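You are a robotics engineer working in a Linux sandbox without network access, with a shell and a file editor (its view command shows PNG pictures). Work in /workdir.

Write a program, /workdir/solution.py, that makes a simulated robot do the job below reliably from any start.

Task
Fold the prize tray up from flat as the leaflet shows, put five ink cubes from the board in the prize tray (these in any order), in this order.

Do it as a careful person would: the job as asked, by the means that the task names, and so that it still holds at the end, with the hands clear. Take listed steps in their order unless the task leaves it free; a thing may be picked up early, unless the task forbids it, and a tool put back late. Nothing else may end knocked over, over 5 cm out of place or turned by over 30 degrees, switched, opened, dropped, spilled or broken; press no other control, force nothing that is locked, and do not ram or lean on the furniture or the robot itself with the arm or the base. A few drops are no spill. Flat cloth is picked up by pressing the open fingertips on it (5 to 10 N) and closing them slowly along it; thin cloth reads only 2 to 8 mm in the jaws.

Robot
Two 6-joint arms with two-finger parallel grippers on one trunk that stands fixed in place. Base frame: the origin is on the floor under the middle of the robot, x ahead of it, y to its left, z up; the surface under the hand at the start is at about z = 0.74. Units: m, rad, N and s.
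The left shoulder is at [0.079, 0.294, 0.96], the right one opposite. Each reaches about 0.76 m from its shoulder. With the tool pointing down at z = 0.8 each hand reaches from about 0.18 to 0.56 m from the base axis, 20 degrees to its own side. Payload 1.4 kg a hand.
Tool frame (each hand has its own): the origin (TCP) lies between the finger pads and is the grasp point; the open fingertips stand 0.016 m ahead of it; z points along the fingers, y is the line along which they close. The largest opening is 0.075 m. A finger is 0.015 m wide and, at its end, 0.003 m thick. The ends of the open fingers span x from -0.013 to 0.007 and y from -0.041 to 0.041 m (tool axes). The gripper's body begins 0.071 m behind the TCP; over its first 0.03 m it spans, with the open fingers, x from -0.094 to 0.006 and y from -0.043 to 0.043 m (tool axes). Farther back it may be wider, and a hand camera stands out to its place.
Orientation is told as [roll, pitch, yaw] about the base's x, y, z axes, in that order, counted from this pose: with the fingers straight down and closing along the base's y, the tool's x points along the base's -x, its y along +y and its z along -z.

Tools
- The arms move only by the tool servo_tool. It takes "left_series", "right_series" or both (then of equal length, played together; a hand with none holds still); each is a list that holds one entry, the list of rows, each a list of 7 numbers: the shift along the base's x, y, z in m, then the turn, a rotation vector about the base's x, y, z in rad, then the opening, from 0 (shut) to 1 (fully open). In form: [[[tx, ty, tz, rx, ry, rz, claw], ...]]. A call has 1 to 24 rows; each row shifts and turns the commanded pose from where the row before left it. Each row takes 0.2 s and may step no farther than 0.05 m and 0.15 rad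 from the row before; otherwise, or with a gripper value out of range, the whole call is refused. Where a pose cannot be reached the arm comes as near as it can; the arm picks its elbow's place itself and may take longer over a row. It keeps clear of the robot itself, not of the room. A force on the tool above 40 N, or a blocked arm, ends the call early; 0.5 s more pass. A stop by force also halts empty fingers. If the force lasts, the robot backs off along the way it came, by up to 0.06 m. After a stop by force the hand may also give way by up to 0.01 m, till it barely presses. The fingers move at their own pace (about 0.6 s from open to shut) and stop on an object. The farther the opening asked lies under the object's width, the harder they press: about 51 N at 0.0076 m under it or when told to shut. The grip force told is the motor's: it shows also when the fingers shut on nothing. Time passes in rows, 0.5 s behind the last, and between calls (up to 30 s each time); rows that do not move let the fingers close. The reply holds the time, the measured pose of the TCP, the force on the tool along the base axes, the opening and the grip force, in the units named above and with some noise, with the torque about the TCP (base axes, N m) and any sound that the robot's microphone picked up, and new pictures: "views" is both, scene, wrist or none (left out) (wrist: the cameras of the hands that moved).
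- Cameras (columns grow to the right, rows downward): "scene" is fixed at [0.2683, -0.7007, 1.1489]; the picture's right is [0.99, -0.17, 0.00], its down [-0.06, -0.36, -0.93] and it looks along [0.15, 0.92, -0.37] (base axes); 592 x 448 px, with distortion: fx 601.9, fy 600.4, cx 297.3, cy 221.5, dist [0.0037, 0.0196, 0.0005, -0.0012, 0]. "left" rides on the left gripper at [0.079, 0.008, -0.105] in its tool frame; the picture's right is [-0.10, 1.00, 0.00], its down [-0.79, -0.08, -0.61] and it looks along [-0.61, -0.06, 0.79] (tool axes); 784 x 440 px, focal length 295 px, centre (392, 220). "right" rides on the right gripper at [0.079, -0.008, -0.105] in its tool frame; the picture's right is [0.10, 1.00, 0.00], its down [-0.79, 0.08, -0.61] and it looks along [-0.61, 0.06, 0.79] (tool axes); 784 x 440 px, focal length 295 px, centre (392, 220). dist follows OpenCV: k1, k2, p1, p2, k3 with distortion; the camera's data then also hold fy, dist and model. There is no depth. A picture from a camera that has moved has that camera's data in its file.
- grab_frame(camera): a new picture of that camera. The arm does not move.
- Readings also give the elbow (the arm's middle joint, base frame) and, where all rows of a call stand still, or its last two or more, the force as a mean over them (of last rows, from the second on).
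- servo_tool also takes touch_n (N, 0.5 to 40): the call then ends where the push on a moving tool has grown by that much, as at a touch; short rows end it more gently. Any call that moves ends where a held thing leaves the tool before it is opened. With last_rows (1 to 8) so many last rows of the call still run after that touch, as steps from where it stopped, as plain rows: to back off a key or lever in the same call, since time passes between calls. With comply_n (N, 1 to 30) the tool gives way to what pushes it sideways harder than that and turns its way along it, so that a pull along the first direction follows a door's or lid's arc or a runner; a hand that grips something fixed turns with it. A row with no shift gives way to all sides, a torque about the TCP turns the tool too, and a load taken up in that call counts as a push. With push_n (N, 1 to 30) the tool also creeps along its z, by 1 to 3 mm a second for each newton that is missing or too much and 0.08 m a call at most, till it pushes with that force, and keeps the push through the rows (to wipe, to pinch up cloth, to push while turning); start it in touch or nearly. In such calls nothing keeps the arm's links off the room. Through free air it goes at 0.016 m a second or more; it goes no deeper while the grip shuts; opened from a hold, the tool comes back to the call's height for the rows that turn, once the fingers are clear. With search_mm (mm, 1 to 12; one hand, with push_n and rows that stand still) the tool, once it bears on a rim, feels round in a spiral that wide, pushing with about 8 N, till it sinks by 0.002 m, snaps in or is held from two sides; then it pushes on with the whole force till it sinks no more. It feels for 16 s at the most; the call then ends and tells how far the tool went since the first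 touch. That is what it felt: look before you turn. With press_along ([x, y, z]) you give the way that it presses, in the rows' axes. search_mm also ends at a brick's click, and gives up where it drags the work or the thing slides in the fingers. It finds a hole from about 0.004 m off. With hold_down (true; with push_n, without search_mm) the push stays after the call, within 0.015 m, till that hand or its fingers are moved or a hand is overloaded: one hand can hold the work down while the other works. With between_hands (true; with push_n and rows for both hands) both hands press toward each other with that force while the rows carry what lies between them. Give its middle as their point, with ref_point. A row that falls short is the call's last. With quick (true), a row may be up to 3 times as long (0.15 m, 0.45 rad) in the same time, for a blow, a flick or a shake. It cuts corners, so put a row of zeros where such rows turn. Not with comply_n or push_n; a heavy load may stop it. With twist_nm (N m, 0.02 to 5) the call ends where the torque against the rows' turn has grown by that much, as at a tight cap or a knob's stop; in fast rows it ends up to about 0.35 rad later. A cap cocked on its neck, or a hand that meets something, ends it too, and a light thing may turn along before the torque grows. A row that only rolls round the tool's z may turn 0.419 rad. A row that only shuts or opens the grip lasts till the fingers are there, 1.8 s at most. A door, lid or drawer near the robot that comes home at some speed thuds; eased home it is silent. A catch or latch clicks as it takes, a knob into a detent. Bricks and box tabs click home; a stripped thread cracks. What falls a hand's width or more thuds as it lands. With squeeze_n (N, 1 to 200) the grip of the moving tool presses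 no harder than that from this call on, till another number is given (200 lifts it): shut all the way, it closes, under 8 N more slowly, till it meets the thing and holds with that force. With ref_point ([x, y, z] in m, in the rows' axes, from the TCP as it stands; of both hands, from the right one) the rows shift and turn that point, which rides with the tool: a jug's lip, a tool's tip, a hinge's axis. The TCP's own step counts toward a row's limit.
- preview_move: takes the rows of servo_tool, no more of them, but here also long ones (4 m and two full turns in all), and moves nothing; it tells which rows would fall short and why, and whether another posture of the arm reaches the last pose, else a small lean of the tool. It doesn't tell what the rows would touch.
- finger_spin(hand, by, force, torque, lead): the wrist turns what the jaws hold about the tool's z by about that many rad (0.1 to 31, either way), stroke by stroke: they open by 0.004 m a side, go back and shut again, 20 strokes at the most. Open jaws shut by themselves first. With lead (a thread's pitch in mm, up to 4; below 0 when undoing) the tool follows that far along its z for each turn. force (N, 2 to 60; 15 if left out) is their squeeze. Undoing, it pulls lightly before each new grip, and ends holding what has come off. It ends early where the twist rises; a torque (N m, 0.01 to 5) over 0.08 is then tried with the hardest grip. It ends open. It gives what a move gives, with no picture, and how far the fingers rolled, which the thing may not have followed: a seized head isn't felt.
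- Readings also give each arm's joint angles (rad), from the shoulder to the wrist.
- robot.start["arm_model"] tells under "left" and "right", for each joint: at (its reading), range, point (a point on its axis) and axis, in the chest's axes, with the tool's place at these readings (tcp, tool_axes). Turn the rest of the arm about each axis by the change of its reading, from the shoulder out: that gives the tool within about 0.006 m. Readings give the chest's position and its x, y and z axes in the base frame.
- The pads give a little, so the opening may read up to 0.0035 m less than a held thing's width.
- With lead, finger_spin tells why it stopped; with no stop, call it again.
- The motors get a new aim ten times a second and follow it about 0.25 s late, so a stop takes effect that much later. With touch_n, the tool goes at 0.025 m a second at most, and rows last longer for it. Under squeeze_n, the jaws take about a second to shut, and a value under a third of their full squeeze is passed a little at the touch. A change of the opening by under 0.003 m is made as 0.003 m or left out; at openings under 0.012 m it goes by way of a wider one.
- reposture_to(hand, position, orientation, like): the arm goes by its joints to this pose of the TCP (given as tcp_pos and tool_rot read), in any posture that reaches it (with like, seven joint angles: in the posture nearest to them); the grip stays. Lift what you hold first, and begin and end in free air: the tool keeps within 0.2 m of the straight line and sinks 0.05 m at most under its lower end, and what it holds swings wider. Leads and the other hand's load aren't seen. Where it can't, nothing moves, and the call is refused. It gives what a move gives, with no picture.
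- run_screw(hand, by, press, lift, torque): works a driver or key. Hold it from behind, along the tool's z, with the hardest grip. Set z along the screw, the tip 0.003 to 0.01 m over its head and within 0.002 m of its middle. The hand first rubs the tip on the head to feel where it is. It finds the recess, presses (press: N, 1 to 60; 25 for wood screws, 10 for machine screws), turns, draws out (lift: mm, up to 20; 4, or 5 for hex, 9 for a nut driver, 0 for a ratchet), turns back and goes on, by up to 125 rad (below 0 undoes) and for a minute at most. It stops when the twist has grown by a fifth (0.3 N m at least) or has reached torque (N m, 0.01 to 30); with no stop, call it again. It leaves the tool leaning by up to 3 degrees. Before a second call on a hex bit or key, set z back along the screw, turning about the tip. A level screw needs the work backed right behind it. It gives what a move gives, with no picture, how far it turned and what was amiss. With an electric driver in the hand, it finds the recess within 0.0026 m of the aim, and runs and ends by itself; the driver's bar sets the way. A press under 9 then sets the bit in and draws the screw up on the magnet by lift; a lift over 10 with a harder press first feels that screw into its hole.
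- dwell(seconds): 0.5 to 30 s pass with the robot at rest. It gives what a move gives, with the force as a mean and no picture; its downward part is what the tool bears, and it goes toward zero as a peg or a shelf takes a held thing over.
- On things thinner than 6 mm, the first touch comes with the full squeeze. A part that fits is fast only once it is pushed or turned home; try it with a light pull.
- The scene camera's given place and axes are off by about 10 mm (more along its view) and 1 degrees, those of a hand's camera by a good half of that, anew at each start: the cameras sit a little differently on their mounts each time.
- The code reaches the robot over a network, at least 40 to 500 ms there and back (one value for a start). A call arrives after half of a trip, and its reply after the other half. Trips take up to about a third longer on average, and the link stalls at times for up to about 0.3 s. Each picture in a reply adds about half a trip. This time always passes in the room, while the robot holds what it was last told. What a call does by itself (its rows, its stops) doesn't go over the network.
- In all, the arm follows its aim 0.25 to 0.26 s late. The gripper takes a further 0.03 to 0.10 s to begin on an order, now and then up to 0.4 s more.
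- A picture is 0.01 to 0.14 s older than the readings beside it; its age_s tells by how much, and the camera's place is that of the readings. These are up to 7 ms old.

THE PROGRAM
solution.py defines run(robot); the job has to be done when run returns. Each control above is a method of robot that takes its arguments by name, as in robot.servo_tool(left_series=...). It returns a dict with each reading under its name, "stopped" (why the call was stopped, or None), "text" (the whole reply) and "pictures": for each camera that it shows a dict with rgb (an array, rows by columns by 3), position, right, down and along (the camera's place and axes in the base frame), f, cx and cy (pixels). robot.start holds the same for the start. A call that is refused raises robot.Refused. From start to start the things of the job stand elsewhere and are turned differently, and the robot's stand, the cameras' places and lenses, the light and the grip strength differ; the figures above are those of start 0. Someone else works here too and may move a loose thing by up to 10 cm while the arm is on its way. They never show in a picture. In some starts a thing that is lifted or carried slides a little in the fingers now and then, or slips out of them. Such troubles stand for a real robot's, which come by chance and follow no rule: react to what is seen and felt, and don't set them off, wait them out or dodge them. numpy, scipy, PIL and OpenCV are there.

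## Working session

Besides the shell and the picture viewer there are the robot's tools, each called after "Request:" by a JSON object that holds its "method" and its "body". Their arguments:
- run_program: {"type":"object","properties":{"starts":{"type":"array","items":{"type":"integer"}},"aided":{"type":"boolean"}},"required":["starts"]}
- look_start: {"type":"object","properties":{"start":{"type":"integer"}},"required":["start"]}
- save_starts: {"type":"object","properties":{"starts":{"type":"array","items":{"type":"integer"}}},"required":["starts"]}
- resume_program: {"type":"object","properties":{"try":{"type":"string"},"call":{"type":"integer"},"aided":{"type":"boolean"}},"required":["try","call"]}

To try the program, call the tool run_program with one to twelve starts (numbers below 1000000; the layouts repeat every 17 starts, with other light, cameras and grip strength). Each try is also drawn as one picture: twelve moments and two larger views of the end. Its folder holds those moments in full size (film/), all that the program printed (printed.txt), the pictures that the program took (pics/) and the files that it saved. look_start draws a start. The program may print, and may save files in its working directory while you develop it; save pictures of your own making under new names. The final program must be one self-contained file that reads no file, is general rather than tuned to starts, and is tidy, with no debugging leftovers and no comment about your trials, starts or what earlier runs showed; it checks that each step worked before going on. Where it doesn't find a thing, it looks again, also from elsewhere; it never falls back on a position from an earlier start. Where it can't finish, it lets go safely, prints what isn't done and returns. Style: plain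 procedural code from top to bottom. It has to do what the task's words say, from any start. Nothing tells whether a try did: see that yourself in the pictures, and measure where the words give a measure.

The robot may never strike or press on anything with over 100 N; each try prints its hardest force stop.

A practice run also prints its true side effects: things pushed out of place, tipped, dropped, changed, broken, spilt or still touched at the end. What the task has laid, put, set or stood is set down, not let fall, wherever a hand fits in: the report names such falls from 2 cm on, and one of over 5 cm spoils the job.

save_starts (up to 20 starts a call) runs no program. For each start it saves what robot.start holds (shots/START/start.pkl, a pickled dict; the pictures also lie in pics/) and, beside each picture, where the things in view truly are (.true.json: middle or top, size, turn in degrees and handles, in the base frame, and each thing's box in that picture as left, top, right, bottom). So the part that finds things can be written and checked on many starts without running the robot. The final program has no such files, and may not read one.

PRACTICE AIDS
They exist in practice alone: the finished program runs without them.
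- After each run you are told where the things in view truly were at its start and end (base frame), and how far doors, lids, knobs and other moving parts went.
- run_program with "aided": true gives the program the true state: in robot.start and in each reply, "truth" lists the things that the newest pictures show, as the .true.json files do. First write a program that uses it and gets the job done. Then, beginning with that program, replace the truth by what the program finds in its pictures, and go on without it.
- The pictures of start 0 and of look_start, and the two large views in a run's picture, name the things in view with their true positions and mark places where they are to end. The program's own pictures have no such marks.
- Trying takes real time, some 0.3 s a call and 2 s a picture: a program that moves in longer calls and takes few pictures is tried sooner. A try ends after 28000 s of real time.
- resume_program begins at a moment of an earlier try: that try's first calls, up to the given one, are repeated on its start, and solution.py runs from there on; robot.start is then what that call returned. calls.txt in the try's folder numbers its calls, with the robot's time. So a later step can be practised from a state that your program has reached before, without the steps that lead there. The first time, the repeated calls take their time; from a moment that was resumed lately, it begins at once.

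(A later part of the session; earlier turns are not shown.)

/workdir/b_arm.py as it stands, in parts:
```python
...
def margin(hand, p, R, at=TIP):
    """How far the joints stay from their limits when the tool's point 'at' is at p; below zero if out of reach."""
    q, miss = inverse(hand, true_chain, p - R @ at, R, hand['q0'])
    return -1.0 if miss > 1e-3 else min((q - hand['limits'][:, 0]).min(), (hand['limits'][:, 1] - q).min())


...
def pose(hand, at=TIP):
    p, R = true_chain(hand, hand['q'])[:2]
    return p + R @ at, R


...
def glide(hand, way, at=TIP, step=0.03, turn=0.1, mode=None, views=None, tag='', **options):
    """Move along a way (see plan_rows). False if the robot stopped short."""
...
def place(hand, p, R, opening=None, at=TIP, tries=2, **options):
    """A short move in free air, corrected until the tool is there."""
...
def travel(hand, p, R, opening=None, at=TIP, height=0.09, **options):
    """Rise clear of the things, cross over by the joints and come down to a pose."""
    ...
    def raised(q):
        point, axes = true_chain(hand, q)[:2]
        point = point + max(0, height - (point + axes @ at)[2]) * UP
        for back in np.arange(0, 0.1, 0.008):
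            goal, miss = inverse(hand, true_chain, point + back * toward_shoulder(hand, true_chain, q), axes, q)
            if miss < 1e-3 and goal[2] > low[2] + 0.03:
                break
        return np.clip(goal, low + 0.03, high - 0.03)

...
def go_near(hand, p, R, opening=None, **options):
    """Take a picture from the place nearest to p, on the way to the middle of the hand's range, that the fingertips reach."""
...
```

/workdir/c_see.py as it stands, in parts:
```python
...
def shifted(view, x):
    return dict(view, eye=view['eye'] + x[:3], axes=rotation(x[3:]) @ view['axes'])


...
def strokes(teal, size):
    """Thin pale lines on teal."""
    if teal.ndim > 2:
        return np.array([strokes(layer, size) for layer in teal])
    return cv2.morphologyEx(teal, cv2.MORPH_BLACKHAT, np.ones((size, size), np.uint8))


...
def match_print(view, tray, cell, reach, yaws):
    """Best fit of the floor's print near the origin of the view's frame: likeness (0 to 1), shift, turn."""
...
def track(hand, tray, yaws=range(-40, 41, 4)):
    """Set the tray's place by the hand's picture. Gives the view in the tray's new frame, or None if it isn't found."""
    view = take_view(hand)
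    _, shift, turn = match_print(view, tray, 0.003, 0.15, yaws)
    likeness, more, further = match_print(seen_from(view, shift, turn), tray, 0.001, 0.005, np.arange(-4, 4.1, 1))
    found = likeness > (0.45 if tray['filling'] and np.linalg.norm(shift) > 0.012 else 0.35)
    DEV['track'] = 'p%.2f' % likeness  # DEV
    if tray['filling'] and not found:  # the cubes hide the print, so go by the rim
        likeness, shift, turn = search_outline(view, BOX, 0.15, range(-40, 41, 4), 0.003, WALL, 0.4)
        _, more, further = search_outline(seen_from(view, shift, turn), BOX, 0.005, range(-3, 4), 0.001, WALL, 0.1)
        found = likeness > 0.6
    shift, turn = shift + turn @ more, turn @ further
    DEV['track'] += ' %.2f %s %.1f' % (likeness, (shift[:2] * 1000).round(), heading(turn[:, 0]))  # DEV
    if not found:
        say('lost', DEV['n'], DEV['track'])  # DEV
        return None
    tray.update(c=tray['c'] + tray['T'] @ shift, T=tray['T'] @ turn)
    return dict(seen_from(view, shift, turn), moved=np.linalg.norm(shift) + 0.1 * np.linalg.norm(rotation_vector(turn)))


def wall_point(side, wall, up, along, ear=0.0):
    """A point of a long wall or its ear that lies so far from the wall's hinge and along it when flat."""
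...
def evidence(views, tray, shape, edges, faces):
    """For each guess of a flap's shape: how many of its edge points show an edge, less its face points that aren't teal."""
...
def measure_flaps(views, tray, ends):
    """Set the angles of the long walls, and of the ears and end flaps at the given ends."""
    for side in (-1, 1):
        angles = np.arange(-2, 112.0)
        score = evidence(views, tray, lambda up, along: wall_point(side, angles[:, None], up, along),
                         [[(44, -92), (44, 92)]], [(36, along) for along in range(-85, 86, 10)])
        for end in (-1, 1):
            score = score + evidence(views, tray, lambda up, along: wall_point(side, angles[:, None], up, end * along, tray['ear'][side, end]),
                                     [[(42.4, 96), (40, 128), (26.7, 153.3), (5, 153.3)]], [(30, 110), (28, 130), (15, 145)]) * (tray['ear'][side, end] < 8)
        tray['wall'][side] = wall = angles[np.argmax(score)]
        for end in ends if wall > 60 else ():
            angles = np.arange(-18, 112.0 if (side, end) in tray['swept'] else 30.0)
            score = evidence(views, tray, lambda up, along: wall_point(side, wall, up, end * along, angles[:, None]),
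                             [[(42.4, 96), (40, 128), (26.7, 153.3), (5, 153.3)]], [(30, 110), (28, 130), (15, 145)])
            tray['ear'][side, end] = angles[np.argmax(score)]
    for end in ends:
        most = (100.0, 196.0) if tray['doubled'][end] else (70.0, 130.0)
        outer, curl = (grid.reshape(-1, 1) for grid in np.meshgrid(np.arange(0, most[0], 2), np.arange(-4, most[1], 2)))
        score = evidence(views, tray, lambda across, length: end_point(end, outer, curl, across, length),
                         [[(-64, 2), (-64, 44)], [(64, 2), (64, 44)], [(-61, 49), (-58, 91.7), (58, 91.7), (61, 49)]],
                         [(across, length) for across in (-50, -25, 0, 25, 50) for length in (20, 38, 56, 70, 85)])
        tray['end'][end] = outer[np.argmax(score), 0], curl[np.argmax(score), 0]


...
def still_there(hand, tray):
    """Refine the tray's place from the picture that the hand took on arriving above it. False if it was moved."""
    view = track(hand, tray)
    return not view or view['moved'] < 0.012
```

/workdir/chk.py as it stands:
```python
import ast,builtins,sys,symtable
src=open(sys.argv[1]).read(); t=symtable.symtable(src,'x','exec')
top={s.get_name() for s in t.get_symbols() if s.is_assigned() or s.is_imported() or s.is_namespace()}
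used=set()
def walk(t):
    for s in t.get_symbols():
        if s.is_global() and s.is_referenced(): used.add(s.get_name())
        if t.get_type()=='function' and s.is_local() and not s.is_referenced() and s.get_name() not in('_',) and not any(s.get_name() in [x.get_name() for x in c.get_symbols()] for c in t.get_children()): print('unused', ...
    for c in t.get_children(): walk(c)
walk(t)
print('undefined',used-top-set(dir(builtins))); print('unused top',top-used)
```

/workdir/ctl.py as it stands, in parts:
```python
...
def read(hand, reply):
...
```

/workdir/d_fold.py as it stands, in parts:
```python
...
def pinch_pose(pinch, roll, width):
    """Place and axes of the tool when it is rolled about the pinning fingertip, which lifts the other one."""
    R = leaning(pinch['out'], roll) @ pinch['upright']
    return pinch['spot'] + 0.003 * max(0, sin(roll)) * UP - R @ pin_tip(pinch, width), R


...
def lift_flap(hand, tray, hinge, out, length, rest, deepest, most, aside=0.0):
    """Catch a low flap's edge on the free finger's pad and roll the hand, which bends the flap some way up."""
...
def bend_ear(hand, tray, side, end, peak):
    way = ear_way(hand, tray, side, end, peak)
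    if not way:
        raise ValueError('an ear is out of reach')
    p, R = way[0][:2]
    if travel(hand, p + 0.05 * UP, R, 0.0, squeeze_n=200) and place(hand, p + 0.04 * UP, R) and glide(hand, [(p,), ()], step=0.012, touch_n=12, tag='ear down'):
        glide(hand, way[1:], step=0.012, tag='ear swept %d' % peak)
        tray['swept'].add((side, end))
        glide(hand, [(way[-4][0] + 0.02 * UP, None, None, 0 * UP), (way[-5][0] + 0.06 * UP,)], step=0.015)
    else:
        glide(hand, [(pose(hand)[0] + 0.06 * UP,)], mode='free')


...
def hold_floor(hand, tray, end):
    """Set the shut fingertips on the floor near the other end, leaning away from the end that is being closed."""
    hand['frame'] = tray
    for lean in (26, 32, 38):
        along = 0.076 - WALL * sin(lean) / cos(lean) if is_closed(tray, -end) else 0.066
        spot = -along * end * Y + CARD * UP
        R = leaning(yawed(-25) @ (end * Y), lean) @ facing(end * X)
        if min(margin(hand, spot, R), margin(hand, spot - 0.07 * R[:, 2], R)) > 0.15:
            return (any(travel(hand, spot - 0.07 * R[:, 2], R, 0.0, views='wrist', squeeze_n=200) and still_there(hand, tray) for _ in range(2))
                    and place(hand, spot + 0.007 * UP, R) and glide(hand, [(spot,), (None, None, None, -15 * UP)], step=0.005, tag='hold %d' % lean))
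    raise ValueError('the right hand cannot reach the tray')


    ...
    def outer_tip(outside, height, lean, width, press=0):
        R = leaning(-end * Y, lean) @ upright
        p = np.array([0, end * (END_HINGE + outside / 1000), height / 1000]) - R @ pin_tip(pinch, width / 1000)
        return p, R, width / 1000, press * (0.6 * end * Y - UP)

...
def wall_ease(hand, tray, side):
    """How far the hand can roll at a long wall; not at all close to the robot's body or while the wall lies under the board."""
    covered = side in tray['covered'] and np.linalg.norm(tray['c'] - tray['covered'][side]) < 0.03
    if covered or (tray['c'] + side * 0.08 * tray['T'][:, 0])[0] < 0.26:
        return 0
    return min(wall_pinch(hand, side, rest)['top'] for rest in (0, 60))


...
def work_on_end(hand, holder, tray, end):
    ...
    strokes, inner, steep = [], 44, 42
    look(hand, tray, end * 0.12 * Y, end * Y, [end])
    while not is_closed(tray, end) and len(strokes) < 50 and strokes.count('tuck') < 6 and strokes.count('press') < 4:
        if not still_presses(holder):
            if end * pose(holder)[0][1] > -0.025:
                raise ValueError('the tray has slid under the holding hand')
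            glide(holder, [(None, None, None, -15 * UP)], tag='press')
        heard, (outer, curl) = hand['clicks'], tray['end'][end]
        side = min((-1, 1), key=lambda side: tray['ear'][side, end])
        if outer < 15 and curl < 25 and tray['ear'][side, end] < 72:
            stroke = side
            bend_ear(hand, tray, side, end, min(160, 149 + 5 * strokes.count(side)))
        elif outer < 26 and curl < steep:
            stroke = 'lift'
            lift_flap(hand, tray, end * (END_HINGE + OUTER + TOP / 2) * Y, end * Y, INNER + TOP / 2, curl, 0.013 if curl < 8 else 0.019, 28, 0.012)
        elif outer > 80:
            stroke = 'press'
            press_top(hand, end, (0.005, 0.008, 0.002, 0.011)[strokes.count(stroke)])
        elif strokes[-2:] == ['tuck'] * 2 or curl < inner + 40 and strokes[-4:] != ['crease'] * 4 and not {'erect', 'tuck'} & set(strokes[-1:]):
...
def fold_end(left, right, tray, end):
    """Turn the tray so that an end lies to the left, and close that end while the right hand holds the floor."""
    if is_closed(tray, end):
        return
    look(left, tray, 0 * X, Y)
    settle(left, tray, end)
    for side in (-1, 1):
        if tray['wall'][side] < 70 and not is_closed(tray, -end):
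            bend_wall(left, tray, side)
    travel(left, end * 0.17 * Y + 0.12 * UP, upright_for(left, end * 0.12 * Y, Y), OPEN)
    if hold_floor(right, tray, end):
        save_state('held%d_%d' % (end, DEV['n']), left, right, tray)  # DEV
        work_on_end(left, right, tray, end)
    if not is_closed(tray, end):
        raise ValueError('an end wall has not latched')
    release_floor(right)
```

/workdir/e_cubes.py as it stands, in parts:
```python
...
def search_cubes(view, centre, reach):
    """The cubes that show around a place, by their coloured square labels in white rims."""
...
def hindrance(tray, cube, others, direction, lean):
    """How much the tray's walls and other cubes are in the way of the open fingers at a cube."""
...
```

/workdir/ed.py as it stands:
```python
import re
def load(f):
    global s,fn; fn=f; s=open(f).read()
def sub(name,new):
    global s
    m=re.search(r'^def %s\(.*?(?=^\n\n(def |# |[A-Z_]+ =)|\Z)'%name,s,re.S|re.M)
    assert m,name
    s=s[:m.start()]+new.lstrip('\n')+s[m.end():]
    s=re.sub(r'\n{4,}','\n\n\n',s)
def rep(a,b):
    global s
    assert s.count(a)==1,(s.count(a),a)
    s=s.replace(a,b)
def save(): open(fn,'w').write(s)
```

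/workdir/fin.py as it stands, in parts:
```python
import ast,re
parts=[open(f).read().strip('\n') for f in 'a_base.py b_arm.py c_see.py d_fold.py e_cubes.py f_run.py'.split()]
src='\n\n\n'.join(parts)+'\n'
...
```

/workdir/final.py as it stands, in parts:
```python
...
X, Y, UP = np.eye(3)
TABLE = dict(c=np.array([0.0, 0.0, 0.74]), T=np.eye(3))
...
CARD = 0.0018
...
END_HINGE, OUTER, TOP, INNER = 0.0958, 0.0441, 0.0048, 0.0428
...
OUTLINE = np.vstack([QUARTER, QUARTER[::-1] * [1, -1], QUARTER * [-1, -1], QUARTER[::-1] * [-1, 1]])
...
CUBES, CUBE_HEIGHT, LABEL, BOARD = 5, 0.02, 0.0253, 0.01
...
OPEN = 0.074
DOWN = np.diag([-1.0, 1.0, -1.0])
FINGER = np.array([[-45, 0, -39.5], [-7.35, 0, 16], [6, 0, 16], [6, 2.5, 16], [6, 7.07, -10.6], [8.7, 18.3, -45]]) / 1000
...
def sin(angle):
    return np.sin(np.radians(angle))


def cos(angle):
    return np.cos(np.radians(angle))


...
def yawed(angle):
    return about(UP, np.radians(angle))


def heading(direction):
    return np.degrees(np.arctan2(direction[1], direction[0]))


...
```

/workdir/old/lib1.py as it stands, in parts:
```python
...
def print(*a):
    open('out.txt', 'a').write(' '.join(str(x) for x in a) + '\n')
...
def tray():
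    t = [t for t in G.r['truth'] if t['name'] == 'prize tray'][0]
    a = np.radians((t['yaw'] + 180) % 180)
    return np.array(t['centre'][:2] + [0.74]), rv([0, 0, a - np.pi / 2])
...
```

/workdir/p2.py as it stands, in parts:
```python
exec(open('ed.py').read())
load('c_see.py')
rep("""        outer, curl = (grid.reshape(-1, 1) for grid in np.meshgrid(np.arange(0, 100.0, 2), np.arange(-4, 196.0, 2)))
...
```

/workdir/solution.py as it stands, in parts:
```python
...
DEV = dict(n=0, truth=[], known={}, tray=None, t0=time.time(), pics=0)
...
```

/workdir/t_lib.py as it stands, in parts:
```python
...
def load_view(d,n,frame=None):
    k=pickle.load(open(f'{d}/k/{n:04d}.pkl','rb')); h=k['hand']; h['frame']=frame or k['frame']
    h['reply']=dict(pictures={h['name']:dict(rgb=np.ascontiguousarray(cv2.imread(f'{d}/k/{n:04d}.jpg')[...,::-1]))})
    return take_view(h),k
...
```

```bash
cd /workdir; cat > e1.py <<'E'
exec(open('ed.py').read())
load('c_see.py')
rep('''    if tray['filling'] and not found:  # the cubes hide the print, so go by the rim
''','''    if tray['filling'] and not found:  # the cubes hide much of the print: go by the rim, or by a faint match close by
''')
rep('''        found = likeness > 0.6
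''','''        found = likeness > 0.6
        faint, *close_by = match_print(view, tray, 0.001, 0.012, np.arange(-6, 6.1, 1))
        if faint > 0.2 and np.linalg.norm(close_by[0]) < 0.008 and np.linalg.norm(shift) < 0.025:
            found, shift, turn, (more, further) = True, 0 * X, np.eye(3), close_by
''')
save()
E
python3 e1.py; for d in runs/07[0-5]_start*; do awk -v d=$d '/STATE end2/{f=1} f && (/STOP/||/heard/||/reseat/||/,[0-9]+t[1-9][0-9]/||/out of reach/)' $d/out.txt | head -4 | sed "s|^|$d |" | cut -c6-230; done | head -50; grep -l "out of reach" runs/07[345]_start*/out.txt | wc -l; grep -h "out of reach" runs/07[345]_start*/out.txt | cut -c1-220
```

```text
073_start60 4427 at cube l at 365,-187,18 e -1,-3,5 F 2,-1,2 w50.5 H1  | 392,176,90 295,-252,20 377,-184,30 360,-262,20 437,-266,25t23 448,-196,30
073_start60 4428 at cube l at 366,-182,10 e -0,2,-3 F -3,4,2 w50.5 H-0  | 392,176,90 295,-252,20 377,-184,30 360,-262,20 437,-266,25t23 448,-196,30
073_start60 4429 gripped l at 368,-182,10 e 2,2,-3 F 0,-2,3 w31.9 H-0  | 392,176,90 377,-185,30 437,-266,25t23 360,-262,20 448,-196,30 295,-252,20
073_start60 4430 lifted l at 368,-183,69 e 0,-2,-6 F -0,1,-2 w31.9 H-0  | 392,176,90 378,-186,87t1 437,-266,25t23 360,-262,20 448,-196,30 295,-252,20
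7
191  l at -76,-0,98 e -12,-1,10 F 2,-1,-1 w73.9 H0  left hand out of reach, approached as far as the arm can: row 11 (row 11: joint 4 at its end (1 is at the shoulder); short by 0.005 m and 0.0 rad) | 407,141,-91 bw:81 f
3445  l at 80,5,96 e 3,0,21 F 2,-0,0 w74.0 H-0  left hand out of reach, approached as far as the arm can: row 24 (row 24: joint 4 at its end (1 is at the shoulder); short by 0.005 m and 0.052 rad) | 428,72,-108 
164  l at 7,-9,64 e 115,-29,-55 F -0,-0,-3 w74.5 H1  left hand out of reach, approached as far as the arm can: row 2 (row 2: joint 4 at its end (1 is at the shoulder); short by 0.02 m and 0.035 rad) | 462,228,-89 bw:80 f
165  l at 10,-10,75 e 93,35,-45 F 4,-2,-3 w74.5 H1  left hand out of reach, approached as far as the arm can: row 1 (row 1: joint 4 at its end (1 is at the shoulder); short by 0.021 m and 0.0 rad) | 462,228,-89 bw:80 fw:
166  l at 8,-9,85 e 26,-29,-35 F 4,-2,-1 w74.5 H0  left hand out of reach, approached as far as the arm can: row 1 (row 1: joint 4 at its end (1 is at the shoulder); short by 0.013 m and 0.0 rad) | 462,228,-89 bw:80 fw:6
167  l at 7,-9,90 e 90,-54,-30 F 7,-2,-2 w74.5 H-1  left hand out of reach, approached as far as the arm can: row 1 (row 1: joint 4 at its end (1 is at the shoulder); short by 0.008 m and 0.0 rad) | 462,228,-89 bw:80 fw:
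15  r at 468,67,105 e -20,26,35 F -1,-0,2 w0.0   right hand out of reach, approached as far as the arm can: row 5 (row 5: the arm can't take that pose from this posture; short by 0.004 m and 0.052 rad) | 531,178,-90 
114  l at -80,5,20 e -2,0,5 F 1,2,26 w73.4 H-1  left hand out of reach, approached as far as the arm can: row 8 (row 8: the arm would meet the robot's body; short by 0.004 m and 0.017 rad) | 339,152,84 fw:86 lfe:(-8) rfe
130  l at -76,6,20 e 0,0,3 F 1,1,22 w74.2 H-0  left hand out of reach, approached as far as the arm can: row 8 (row 8: the arm would meet the robot's body; short by 0.005 m and 0.017 rad) | 333,152,84 fw:86 lfe:(-8) rfe:
136  l at -79,7,19 e -2,1,3 F 2,0,21 w74.4 H-0  left hand out of reach, approached as far as the arm can: row 8 (row 8: the arm would meet the robot's body; short by 0.003 m and 0.017 rad) | 333,152,84 fw:86 lfe:(-8) rfe
491 press r at -6,-8,6 e 0,0,-0 F -1,-1,-1 w0.0   right hand out of reach, approached as far as the arm can: row 1 (row 1: the arm would meet the other arm; short by 0.014 m and 0.035 rad) | 388,129,88 bw:90 fw:87 lbe:90
499 raised 80 l at 0,-122,75 e 0,-27,5 F 3,-10,-2 w1.4 H8  left hand out of reach, approached as far as the arm can: row 1 (row 1: the arm would meet the other arm; short by 0.005 m and 0.017 rad) | 389,131,88 t10 bw:84 
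500 away l at 1,-86,71 e 0,36,-64 F -0,-0,-1 w50.1 H3  left hand out of reach, approached as far as the arm can: row 4 (row 4: the arm would meet the other arm; short by 0.021 m and 0.017 rad) | 389,125,88 bw:86 fw:87 lb
502  l at -19,-83,121 e 1,-8,1 F 5,-2,-0 w74.2 H2  left hand out of reach, approached as far as the arm can: row 4 (row 4: the arm would meet the other arm; short by 0.008 m and 0.0 rad) | 389,125,88 bw:86 fw:87 lbe:90 l
504  l at 411,173,163 e 28,53,-37 F -5,2,-1 w74.2 H2  left hand out of reach, approached as far as the arm can: row 9 (row 9: the arm would meet the other arm; short by 0.01 m and 0.087 rad) | 389,125,88 bw:86 fw:87 lbe:
506  l at -16,-82,120 e 4,-7,-0 F 8,-2,-1 w74.2 H2  left hand out of reach, approached as far as the arm can: row 4 (row 4: the arm would meet the other arm; short by 0.009 m and 0.0 rad) | 389,125,88 bw:86 fw:87 lbe:90 
508  l at 411,174,165 e 28,53,-35 F -5,2,-2 w74.2 H3  left hand out of reach, approached as far as the arm can: row 9 (row 9: the arm would meet the other arm; short by 0.008 m and 0.07 rad) | 389,125,88 bw:86 fw:87 lbe:
510  l at -20,-82,119 e 0,-7,-1 F 6,-2,-1 w74.2 H1  left hand out of reach, approached as far as the arm can: row 4 (row 4: the arm would meet the other arm; short by 0.008 m and 0.0 rad) | 389,125,88 bw:86 fw:87 lbe:90 
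512  l at 411,174,164 e 28,53,-36 F -5,2,-0 w74.2 H3  left hand out of reach, approached as far as the arm can: row 9 (row 9: the arm would meet the other arm; short by 0.009 m and 0.087 rad) | 389,125,88 bw:86 fw:87 lbe
514  l at -16,-83,121 e 4,-8,1 F 5,-2,-1 w74.2 H2  left hand out of reach, approached as far as the arm can: row 4 (row 4: the arm would meet the other arm; short by 0.009 m and 0.0 rad) | 389,125,88 bw:86 fw:87 lbe:90 l
516  l at 411,175,163 e 28,53,-37 F -4,1,-1 w74.2 H2  left hand out of reach, approached as far as the arm can: row 9 (row 9: the arm would meet the other arm; short by 0.009 m and 0.07 rad) | 389,126,88 bw:86 fw:87 lbe:
18  r at 497,-54,121 e 197,346,-59 F -5,-3,0 w74.3   right hand out of reach, approached as far as the arm can: row 4 (row 4: joint 4 at its end (1 is at the shoulder); short by 0.005 m and 0.017 rad) | 453,238,-83 
420  l at 10,-17,120 e -10,28,-0 F -7,3,-1 w74.3 H1  left hand out of reach, approached as far as the arm can: row 4 (row 4: the arm would meet the other arm; short by 0.025 m and 0.0 rad) | 384,276,-91 bw:80 fw:80 
429  l at 9,-19,119 e -11,26,-1 F 0,1,1 w74.3 H-2  left hand out of reach, approached as far as the arm can: row 3 (row 3: the arm would meet the other arm; short by 0.025 m and 0.0 rad) | 384,276,-91 bw:80 fw:80 
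438  l at 11,-18,119 e -9,27,-1 F -6,2,-1 w74.3 H0  left hand out of reach, approached as far as the arm can: row 3 (row 3: the arm would meet the other arm; short by 0.023 m and 0.0 rad) | 384,276,-91 bw:80 fw:80 
447  l at 5,-18,120 e -15,27,0 F -5,2,-0 w74.3 H1  left hand out of reach, approached as far as the arm can: row 3 (row 3: the arm would meet the other arm; short by 0.028 m and 0.0 rad) | 384,276,-91 bw:80 fw:80 
456  l at 8,-19,121 e -12,26,1 F -4,2,-1 w74.3 H1  left hand out of reach, approached as far as the arm can: row 3 (row 3: the arm would meet the other arm; short by 0.028 m and 0.0 rad) | 384,276,-91 bw:80 fw:80 
465  l at 12,-19,117 e -8,26,-3 F -5,2,-1 w74.3 H1  left hand out of reach, approached as far as the arm can: row 3 (row 3: the arm would meet the other arm; short by 0.028 m and 0.0 rad) | 384,276,-91 bw:80 fw:80 
```

```bash
cd /workdir; cat > e1.py <<'E'
exec(open('ed.py').read())
load('b_arm.py')
rep('''            if miss < 1e-3 and goal[2] > low[2] + 0.03:
                break
        return np.clip(goal, low + 0.03, high - 0.03)''','''            if miss < 1e-3 and goal[2] > low[2] + 0.05:
                break
        return np.clip(goal, low + 0.05, high - 0.05)''')
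save()
E
python3 e1.py; cat fin.py; python3 fin.py; python3 chk.py final.py | grep -v genexpr; awk 'length>135{print FILENAME":"FNR": "length": "$0}' final.py; wc -l final.py; python3 -m pyflakes final.py 2>&1 | head
```

```text
import ast,re
parts=[open(f).read().strip('\n') for f in 'a_base.py b_arm.py c_see.py d_fold.py e_cubes.py f_run.py'.split()]
src='\n\n\n'.join(parts)+'\n'
src=''.join(l for l in src.splitlines(True) if not l.rstrip().endswith('# DEV'))
lines=src.splitlines(True); off=[0]
for l in lines: off.append(off[-1]+len(l))
cuts=[(off[k.lineno-1]+k.col_offset,off[k.end_lineno-1]+k.end_col_offset) for k in ast.walk(ast.parse(src)) if isinstance(k,ast.keyword) and k.arg=='tag']
for a,b in sorted(cuts,reverse=True):
    src=src[:a].rstrip()[:-1]+src[b:]
src=src.replace(" tag='',","")
assert 'DEV' not in src and not re.search(r'\btag\b|\bsay\(|\blog\(hand|crash\(|save_state',src)
compile(src,'solution.py','exec')
open('solution.py','w').write(src); open('final.py','w').write(src)
print(len(src.splitlines()),'lines; longest',max(map(len,src.splitlines())))
1560 lines; longest 156
unused gravity_torques centres
unused gravity_torques weights
unused travel opening
unused find_mount trim
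unused take_view finger
unused misfit x
unused leave roll
unused lift_flap push
unused ear_way wall
unused find_cubes tray
undefined set()
unused top {'run'}
final.py:339: 139:     hand['parked'] = any(travel(hand, np.array([0.3, 0.4 * hand['sign'], 0.18]), DOWN, OPEN, height=0.14, squeeze_n=200) for _ in range(3))
final.py:416: 141:     finger = np.vstack([FINGER, [[-0.096, 0, -0.07], [-0.05, 0.012, -0.04], [-0.096, 0.02, -0.07], [0.008, 0, -0.06], [0.01, 0.024, -0.06]]])
final.py:473: 136:     return dict(shifted(view, x), covariance=covariance + np.diag([0.0006] * 3 + [0.003] * 3) ** 2, fitting=np.sum(np.abs(misfits) < 2))
final.py:564: 140:     beyond = np.array([[-cv2.pointPolygonTest(OUTLINE.astype(np.float32), (float(x), float(y)), True) for x, y, _ in row] for row in local])
final.py:702: 143:             score = score + evidence(views, tray, lambda up, along: wall_point(side, angles[:, None], up, end * along, tray['ear'][side, end]),
final.py:703: 156:                                      [[(42.4, 96), (40, 128), (26.7, 153.3), (5, 153.3)]], [(30, 110), (28, 130), (15, 145)]) * (tray['ear'][side, end] < 8)
final.py:737: 138:         if not any(go_near(hand, focus + k * yawed(yaw) @ (0.045 * out + 0.02 * R[:, 0]) + 0.12 * UP, yawed(yaw) @ R, OPEN, squeeze_n=200)
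final.py:784: 136:         glide(hand, [(spot,), (None, None, None, -5 * UP), (None, None, None, 3 * along - 5 * UP), (spot + shift + 0.012 * along,), ()],
final.py:809: 136:     if not (travel(hand, p - 0.055 * R[:, 2], R, 0.03, views='wrist', squeeze_n=200) and still_there(hand, tray) and place(hand, p, R)):
final.py:909: 140:     way = [(*pinch_pose(pinch, roll, w), w, -8 * UP) for w in np.linspace(hand['width'], width, int(abs(width - hand['width']) / 0.01) + 2)]
final.py:939: 151:             glide(hand, [(*pinch_pose(pinch, roll, np.interp(roll, rolls, widths)), None, push) for roll in np.linspace(0, top, int(top / 7) + 2)[1:]],
final.py:951: 137:             roll = min(pinch['top'], heading([inset + radius * cos(angle) + CARD * sin(angle), radius * sin(angle) - CARD * cos(angle)]))
final.py:994: 144:     if travel(hand, p + 0.05 * UP, R, 0.0, squeeze_n=200) and place(hand, p + 0.04 * UP, R) and glide(hand, [(p,), ()], step=0.012, touch_n=12):
final.py:1016: 148:             if not (slid and hand['push'][2] < -1 and glide(hand, [(*pinch_pose(pinch, roll, flush - less), None, -23 * UP - inward * out), (), ()],
final.py:1033: 144:             return (any(travel(hand, spot - 0.07 * R[:, 2], R, 0.0, views='wrist', squeeze_n=200) and still_there(hand, tray) for _ in range(2))
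final.py:1089: 146:     lean = next((lean for lean in (38, 34) if all(margin(hand, *outer_tip(*spot, lean, 40)[:2], TCP) > 0.08 for spot in ((75, 28), (7, 37)))), 30)
final.py:1090: 146:     if not (travel(hand, *outer_tip(75, 75, 30, 40)[:3], TCP, height=0.11, squeeze_n=200) and place(hand, *outer_tip(75, 28, lean, 40)[:3], TCP)):
final.py:1096: 137:         if 'force' in (hand['reply']['stopped'] or '') or pose(hand, TCP)[0][2] > goal[0][2] + 0.016:  # the inner wall rests on the ears
final.py:1158: 142:         ease = {side: wall_ease(hand, tray, side) for side in (-1, 1) if tray['wall'][side] < np.interp(folds[side], (2, 3, 8), (85, 76, 70))}
final.py:1196: 147:             lift_flap(hand, tray, end * (END_HINGE + OUTER + TOP / 2) * Y, end * Y, INNER + TOP / 2, curl, 0.013 if curl < 8 else 0.019, 28, 0.012)
final.py:1200: 144:         elif strokes[-2:] == ['tuck'] * 2 or curl < inner + 40 and strokes[-4:] != ['crease'] * 4 and not {'erect', 'tuck'} & set(strokes[-1:]):
final.py:1275: 147:             inner, rim = (np.maximum(0, 1 - np.abs(out - at) / 0.0013) * (np.abs(along) < 0.011) for at in (LABEL / 2 - 0.002, LABEL / 2 + 0.0017))
final.py:1371: 147:             picks.append((ease(hand, TABLE, cube['c'], direction, lean) - hindrance(tray, cube, cubes + others, direction, lean), cube, direction))
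1560 final.py
python3.13: No module named pyflakes
```

```bash
cd /workdir; cat > e1.py <<'E'
exec(open('ed.py').read())
load('b_arm.py')
rep('''    hand['parked'] = any(travel(hand, np.array([0.3, 0.4 * hand['sign'], 0.18]), DOWN, OPEN, height=0.14, squeeze_n=200) for _ in range(3))
''','''    aside = np.array([0.3, 0.4 * hand['sign'], 0.18])
    hand['parked'] = any(travel(hand, aside, DOWN, OPEN, height=0.14, squeeze_n=200) for _ in range(3))
''')
save()
load('c_see.py')
rep('''    finger = np.vstack([FINGER, [[-0.096, 0, -0.07], [-0.05, 0.012, -0.04], [-0.096, 0.02, -0.07], [0.008, 0, -0.06], [0.01, 0.024, -0.06]]])
''','''    finger = np.vstack([FINGER, np.array([[-96, 0, -70], [-50, 12, -40], [-96, 20, -70], [8, 0, -60], [10, 24, -60]]) / 1000])
''')
rep('''    return dict(shifted(view, x), covariance=covariance + np.diag([0.0006] * 3 + [0.003] * 3) ** 2, fitting=np.sum(np.abs(misfits) < 2))
''','''    covariance = covariance + np.diag([0.0006] * 3 + [0.003] * 3) ** 2
    return dict(shifted(view, x), covariance=covariance, fitting=np.sum(np.abs(misfits) < 2))
''')
rep('''    beyond = np.array([[-cv2.pointPolygonTest(OUTLINE.astype(np.float32), (float(x), float(y)), True) for x, y, _ in row] for row in local])
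''','''    outline = OUTLINE.astype(np.float32)
    beyond = np.array([[-cv2.pointPolygonTest(outline, (float(x), float(y)), True) for x, y, _ in row] for row in local])
''')
rep('''    for side in (-1, 1):
        angles = np.arange(-2, 112.0)
''','''    ear_marks = [[(42.4, 96), (40, 128), (26.7, 153.3), (5, 153.3)]], [(30, 110), (28, 130), (15, 145)]
    for side in (-1, 1):
        angles = np.arange(-2, 112.0)
''')
rep('''            score = score + evidence(views, tray, lambda up, along: wall_point(side, angles[:, None], up, end * along, tray['ear'][side, end]),
                                     [[(42.4, 96), (40, 128), (26.7, 153.3), (5, 153.3)]], [(30, 110), (28, 130), (15, 145)]) * (tray['ear'][side, end] < 8)
''','''            ear = tray['ear'][side, end]
            if ear < 8:
                score += evidence(views, tray, lambda up, along: wall_point(side, angles[:, None], up, end * along, ear), *ear_marks)
''')
rep('''            score = evidence(views, tray, lambda up, along: wall_point(side, wall, up, end * along, angles[:, None]),
                             [[(42.4, 96), (40, 128), (26.7, 153.3), (5, 153.3)]], [(30, 110), (28, 130), (15, 145)])
''','''            score = evidence(views, tray, lambda up, along: wall_point(side, wall, up, end * along, angles[:, None]), *ear_marks)
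''')
rep('''        if not any(go_near(hand, focus + k * yawed(yaw) @ (0.045 * out + 0.02 * R[:, 0]) + 0.12 * UP, yawed(yaw) @ R, OPEN, squeeze_n=200)
                   for yaw in (0, 90, -90, 180)):
''','''        offset = k * (0.045 * out + 0.02 * R[:, 0]) + 0.12 * UP
        if not any(go_near(hand, focus + yawed(yaw) @ offset, yawed(yaw) @ R, OPEN, squeeze_n=200) for yaw in (0, 90, -90, 180)):
''')
save()
load('d_fold.py')
rep('''        glide(hand, [(spot,), (None, None, None, -5 * UP), (None, None, None, 3 * along - 5 * UP), (spot + shift + 0.012 * along,), ()],
              step=0.008, tag='dragged')
''','''        way = [(spot,), (None, None, None, -5 * UP), (None, None, None, 3 * along - 5 * UP), (spot + shift + 0.012 * along,), ()]
        glide(hand, way, step=0.008, tag='dragged')
''')
rep('''    if not (travel(hand, p - 0.055 * R[:, 2], R, 0.03, views='wrist', squeeze_n=200) and still_there(hand, tray) and place(hand, p, R)):
''','''    if not (travel(hand, p - 0.055 * R[:, 2], R, 0.03, views='wrist', squeeze_n=200) and still_there(hand, tray)
            and place(hand, p, R)):
''')
rep('''    way = [(*pinch_pose(pinch, roll, w), w, -8 * UP) for w in np.linspace(hand['width'], width, int(abs(width - hand['width']) / 0.01) + 2)]
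''','''    widths = np.linspace(hand['width'], width, int(abs(width - hand['width']) / 0.01) + 2)
    way = [(*pinch_pose(pinch, roll, w), w, -8 * UP) for w in widths]
''')
rep('''            glide(hand, [(*pinch_pose(pinch, roll, np.interp(roll, rolls, widths)), None, push) for roll in np.linspace(0, top, int(top / 7) + 2)[1:]],
                  TCP, turn=0.14, tag''','''            way = [pinch_pose(pinch, roll, np.interp(roll, rolls, widths)) for roll in np.linspace(0, top, int(top / 7) + 2)[1:]]
            glide(hand, [(p, R, None, push) for p, R in way], TCP, turn=0.14, tag''')
rep('''            roll = min(pinch['top'], heading([inset + radius * cos(angle) + CARD * sin(angle), radius * sin(angle) - CARD * cos(angle)]))
''','''            contact = inset + radius * cos(angle) + CARD * sin(angle), radius * sin(angle) - CARD * cos(angle)
            roll = min(pinch['top'], heading(contact))
''')
rep('''    if travel(hand, p + 0.05 * UP, R, 0.0, squeeze_n=200) and place(hand, p + 0.04 * UP, R) and glide(hand, [(p,), ()], step=0.012, touch_n=12, tag='ear down'):
''','''    if (travel(hand, p + 0.05 * UP, R, 0.0, squeeze_n=200) and place(hand, p + 0.04 * UP, R)
            and glide(hand, [(p,), ()], step=0.012, touch_n=12, tag='ear down')):
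''')
rep('''            if not (slid and hand['push'][2] < -1 and glide(hand, [(*pinch_pose(pinch, roll, flush - less), None, -23 * UP - inward * out), (), ()],
                                                            TCP, squeeze_n=16, tag='top %d' % roll)):
''','''            stage = *pinch_pose(pinch, roll, flush - less), None, -23 * UP - inward * out
            if not (slid and hand['push'][2] < -1 and glide(hand, [stage, (), ()], TCP, squeeze_n=16, tag='top %d' % roll)):
''')
rep('''        if min(margin(hand, spot, R), margin(hand, spot - 0.07 * R[:, 2], R)) > 0.15:
            return (any(travel(hand, spot - 0.07 * R[:, 2], R, 0.0, views='wrist', squeeze_n=200) and still_there(hand, tray) for _ in range(2))
                    and place(hand, spot + 0.007 * UP, R) and glide(hand, [(spot,), (None, None, None, -15 * UP)], step=0.005, tag='hold %d' % lean))
''','''        above = spot - 0.07 * R[:, 2]
        if min(margin(hand, spot, R), margin(hand, above, R)) > 0.15:
            return (any(travel(hand, above, R, 0.0, views='wrist', squeeze_n=200) and still_there(hand, tray) for _ in range(2))
                    and place(hand, spot + 0.007 * UP, R) and glide(hand, [(spot,), (None, None, None, -15 * UP)], step=0.005, tag='hold %d' % lean))
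''')
rep('''    lean = next((lean for lean in (38, 34) if all(margin(hand, *outer_tip(*spot, lean, 40)[:2], TCP) > 0.08 for spot in ((75, 28), (7, 37)))), 30)
    if not (travel(hand, *outer_tip(75, 75, 30, 40)[:3], TCP, height=0.11, squeeze_n=200) and place(hand, *outer_tip(75, 28, lean, 40)[:3], TCP, tag='start')):
''','''    def in_reach(lean):
        return all(margin(hand, *outer_tip(*spot, lean, 40)[:2], TCP) > 0.08 for spot in ((75, 28), (7, 37)))

    lean = next(filter(in_reach, (38, 34)), 30)
    if not (travel(hand, *outer_tip(75, 75, 30, 40)[:3], TCP, height=0.11, squeeze_n=200)
            and place(hand, *outer_tip(75, 28, lean, 40)[:3], TCP, tag='start')):
''')
rep('''        if 'force' in (hand['reply']['stopped'] or '') or pose(hand, TCP)[0][2] > goal[0][2] + 0.016:  # the inner wall rests on the ears
            return False
''','''        if 'force' in (hand['reply']['stopped'] or '') or pose(hand, TCP)[0][2] > goal[0][2] + 0.016:
            return False  # the inner wall rests on the ears
''')
rep('''        ease = {side: wall_ease(hand, tray, side) for side in (-1, 1) if tray['wall'][side] < np.interp(folds[side], (2, 3, 8), (85, 76, 70))}
''','''        too_low = [side for side in (-1, 1) if tray['wall'][side] < np.interp(folds[side], (2, 3, 8), (85, 76, 70))]
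        ease = {side: wall_ease(hand, tray, side) for side in too_low}
''')
rep('''            lift_flap(hand, tray, end * (END_HINGE + OUTER + TOP / 2) * Y, end * Y, INNER + TOP / 2, curl, 0.013 if curl < 8 else 0.019, 28, 0.012)
''','''            hinge = end * (END_HINGE + OUTER + TOP / 2) * Y
            lift_flap(hand, tray, hinge, end * Y, INNER + TOP / 2, curl, 0.013 if curl < 8 else 0.019, 28, 0.012)
''')
rep('''        side = min((-1, 1), key=lambda side: tray['ear'][side, end])
''','''        side = min((-1, 1), key=lambda side: tray['ear'][side, end])
        uncreased = curl < inner + 40 and strokes[-4:] != ['crease'] * 4 and not {'erect', 'tuck'} & set(strokes[-1:])
''')
rep('''        elif strokes[-2:] == ['tuck'] * 2 or curl < inner + 40 and strokes[-4:] != ['crease'] * 4 and not {'erect', 'tuck'} & set(strokes[-1:]):
''','''        elif uncreased or strokes[-2:] == ['tuck'] * 2:
''')
save()
load('e_cubes.py')
rep('''            inner, rim = (np.maximum(0, 1 - np.abs(out - at) / 0.0013) * (np.abs(along) < 0.011) for at in (LABEL / 2 - 0.002, LABEL / 2 + 0.0017))
''','''            inner, rim = (np.maximum(0, 1 - np.abs(out - LABEL / 2 - at) / 0.0013) * (np.abs(along) < 0.011) for at in (-0.002, 0.0017))
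''')
rep('''            picks.append((ease(hand, TABLE, cube['c'], direction, lean) - hindrance(tray, cube, cubes + others, direction, lean), cube, direction))
''','''            score = ease(hand, TABLE, cube['c'], direction, lean) - hindrance(tray, cube, cubes + others, direction, lean)
            picks.append((score, cube, direction))
''')
save()
E
python3 e1.py; ./mk.sh; cp solution.py sol_080.py; python3 fin.py; python3 chk.py final.py | grep -v genexpr | grep -v "^unused"; awk 'length>133{print FILENAME":"FNR": "length": "$0}' final.py; python3 - <<'E'
exec(open('/workdir/t_lib.py').read())
# same measurement as before the tidy-up?
d='runs/075_start89'; tray=pickle.load(open(d+'/end1.pkl','rb'))[2][2]
fs=[int(f[-8:-4]) for f in sorted(glob.glob(d+'/k/*.pkl')) if pickle.load(open(f,'rb'))['focus']]
for n in (fs[10],fs[40],fs[60]):
    v,k=load_view(d,n); t=dict(tray,**k['frame']); measure_flaps([v],t,k['focus'][2]); print(n,t['wall'],t['ear'],t['end'])
for n in (647,648,685,1200):
    v,k=load_view(d,n); h=k['hand']; t=dict(tray,**k['frame']); h['frame']=t; track(h,t); print(n,DEV['track'])
v,k=load_view(d,597); print([c['c'] for c in search_cubes(v,np.r_[pose(k['hand'])[0][:2]+[0.02,0],0.03],0.18)])
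E
```

```text
1577 lines; longest 136
undefined set()
final.py:279: 134:     take_readings(hand, robot.reposture_to(hand=name, position=position.tolist(), orientation=list(hand['reply'][name + '_tool_rot']),
final.py:604: 134:                                      (0, 0.06, 0.07, -90, 0, 0), (-0.02, 0.11, 0.06, -90, 25, 20), (0.02, -0.03, 0.07, -80, -15, -25),
final.py:896: 135:     way = [(p - inward * pinch['out'] + height * UP,) for inward, height in ((back, 0.043), (min(back, 0.01), 0.043), (-0.004, 0.033))]
final.py:897: 134:     done = (travel(hand, p - back * pinch['out'] + 0.06 * UP, R, width, TCP, views='wrist', squeeze_n=200) and still_there(hand, tray)
final.py:1291: 136:             inner, rim = (np.maximum(0, 1 - np.abs(out - LABEL / 2 - at) / 0.0013) * (np.abs(along) < 0.011) for at in (-0.002, 0.0017))
final.py:1347: 135:     stands = ((0.4, 0.14, 0), (0.5, 0.2, 12), (0.49, 0.04, 12), (0.31, 0.18, -15), (0.33, 0.03, -15), (0.42, 0.3, 0), (0.54, 0.12, 25))
70 {-1: np.float64(-1.0), 1: np.float64(-2.0)} {(-1, -1): 0, (-1, 1): 0, (1, -1): 0, (1, 1): 0} {-1: (0, 0), 1: (0, 0)}
196 {-1: np.float64(55.0), 1: np.float64(86.0)} {(-1, -1): 0, (-1, 1): 0, (1, -1): 0, (1, 1): 0} {-1: (0, 0), 1: (0, 0)}
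270 {-1: np.float64(81.0), 1: np.float64(84.0)} {(-1, -1): 0, (-1, 1): np.float64(77.0), (1, -1): 0, (1, 1): np.float64(74.0)} {-1: (0, 0), 1: (np.float64(0.0), np.float64(-4.0))}
647 p0.30 0.76 [2. 0.] 3.7
648 p0.26 0.73 [ -1. -11.] 1.0
685 p0.33 0.78 [ 2. -2.] 2.5Traceback (most recent call last):
  File "<stdin>", line 8, in <module>
  File "<string>", line 9, in load_view
FileNotFoundError: [Errno 2] No such file or directory: 'runs/075_start89/k/1200.pkl'
```

```bash
cd /workdir; cmp solution.py final.py && cp final.py final_080.py
```

```text
(no output)
```

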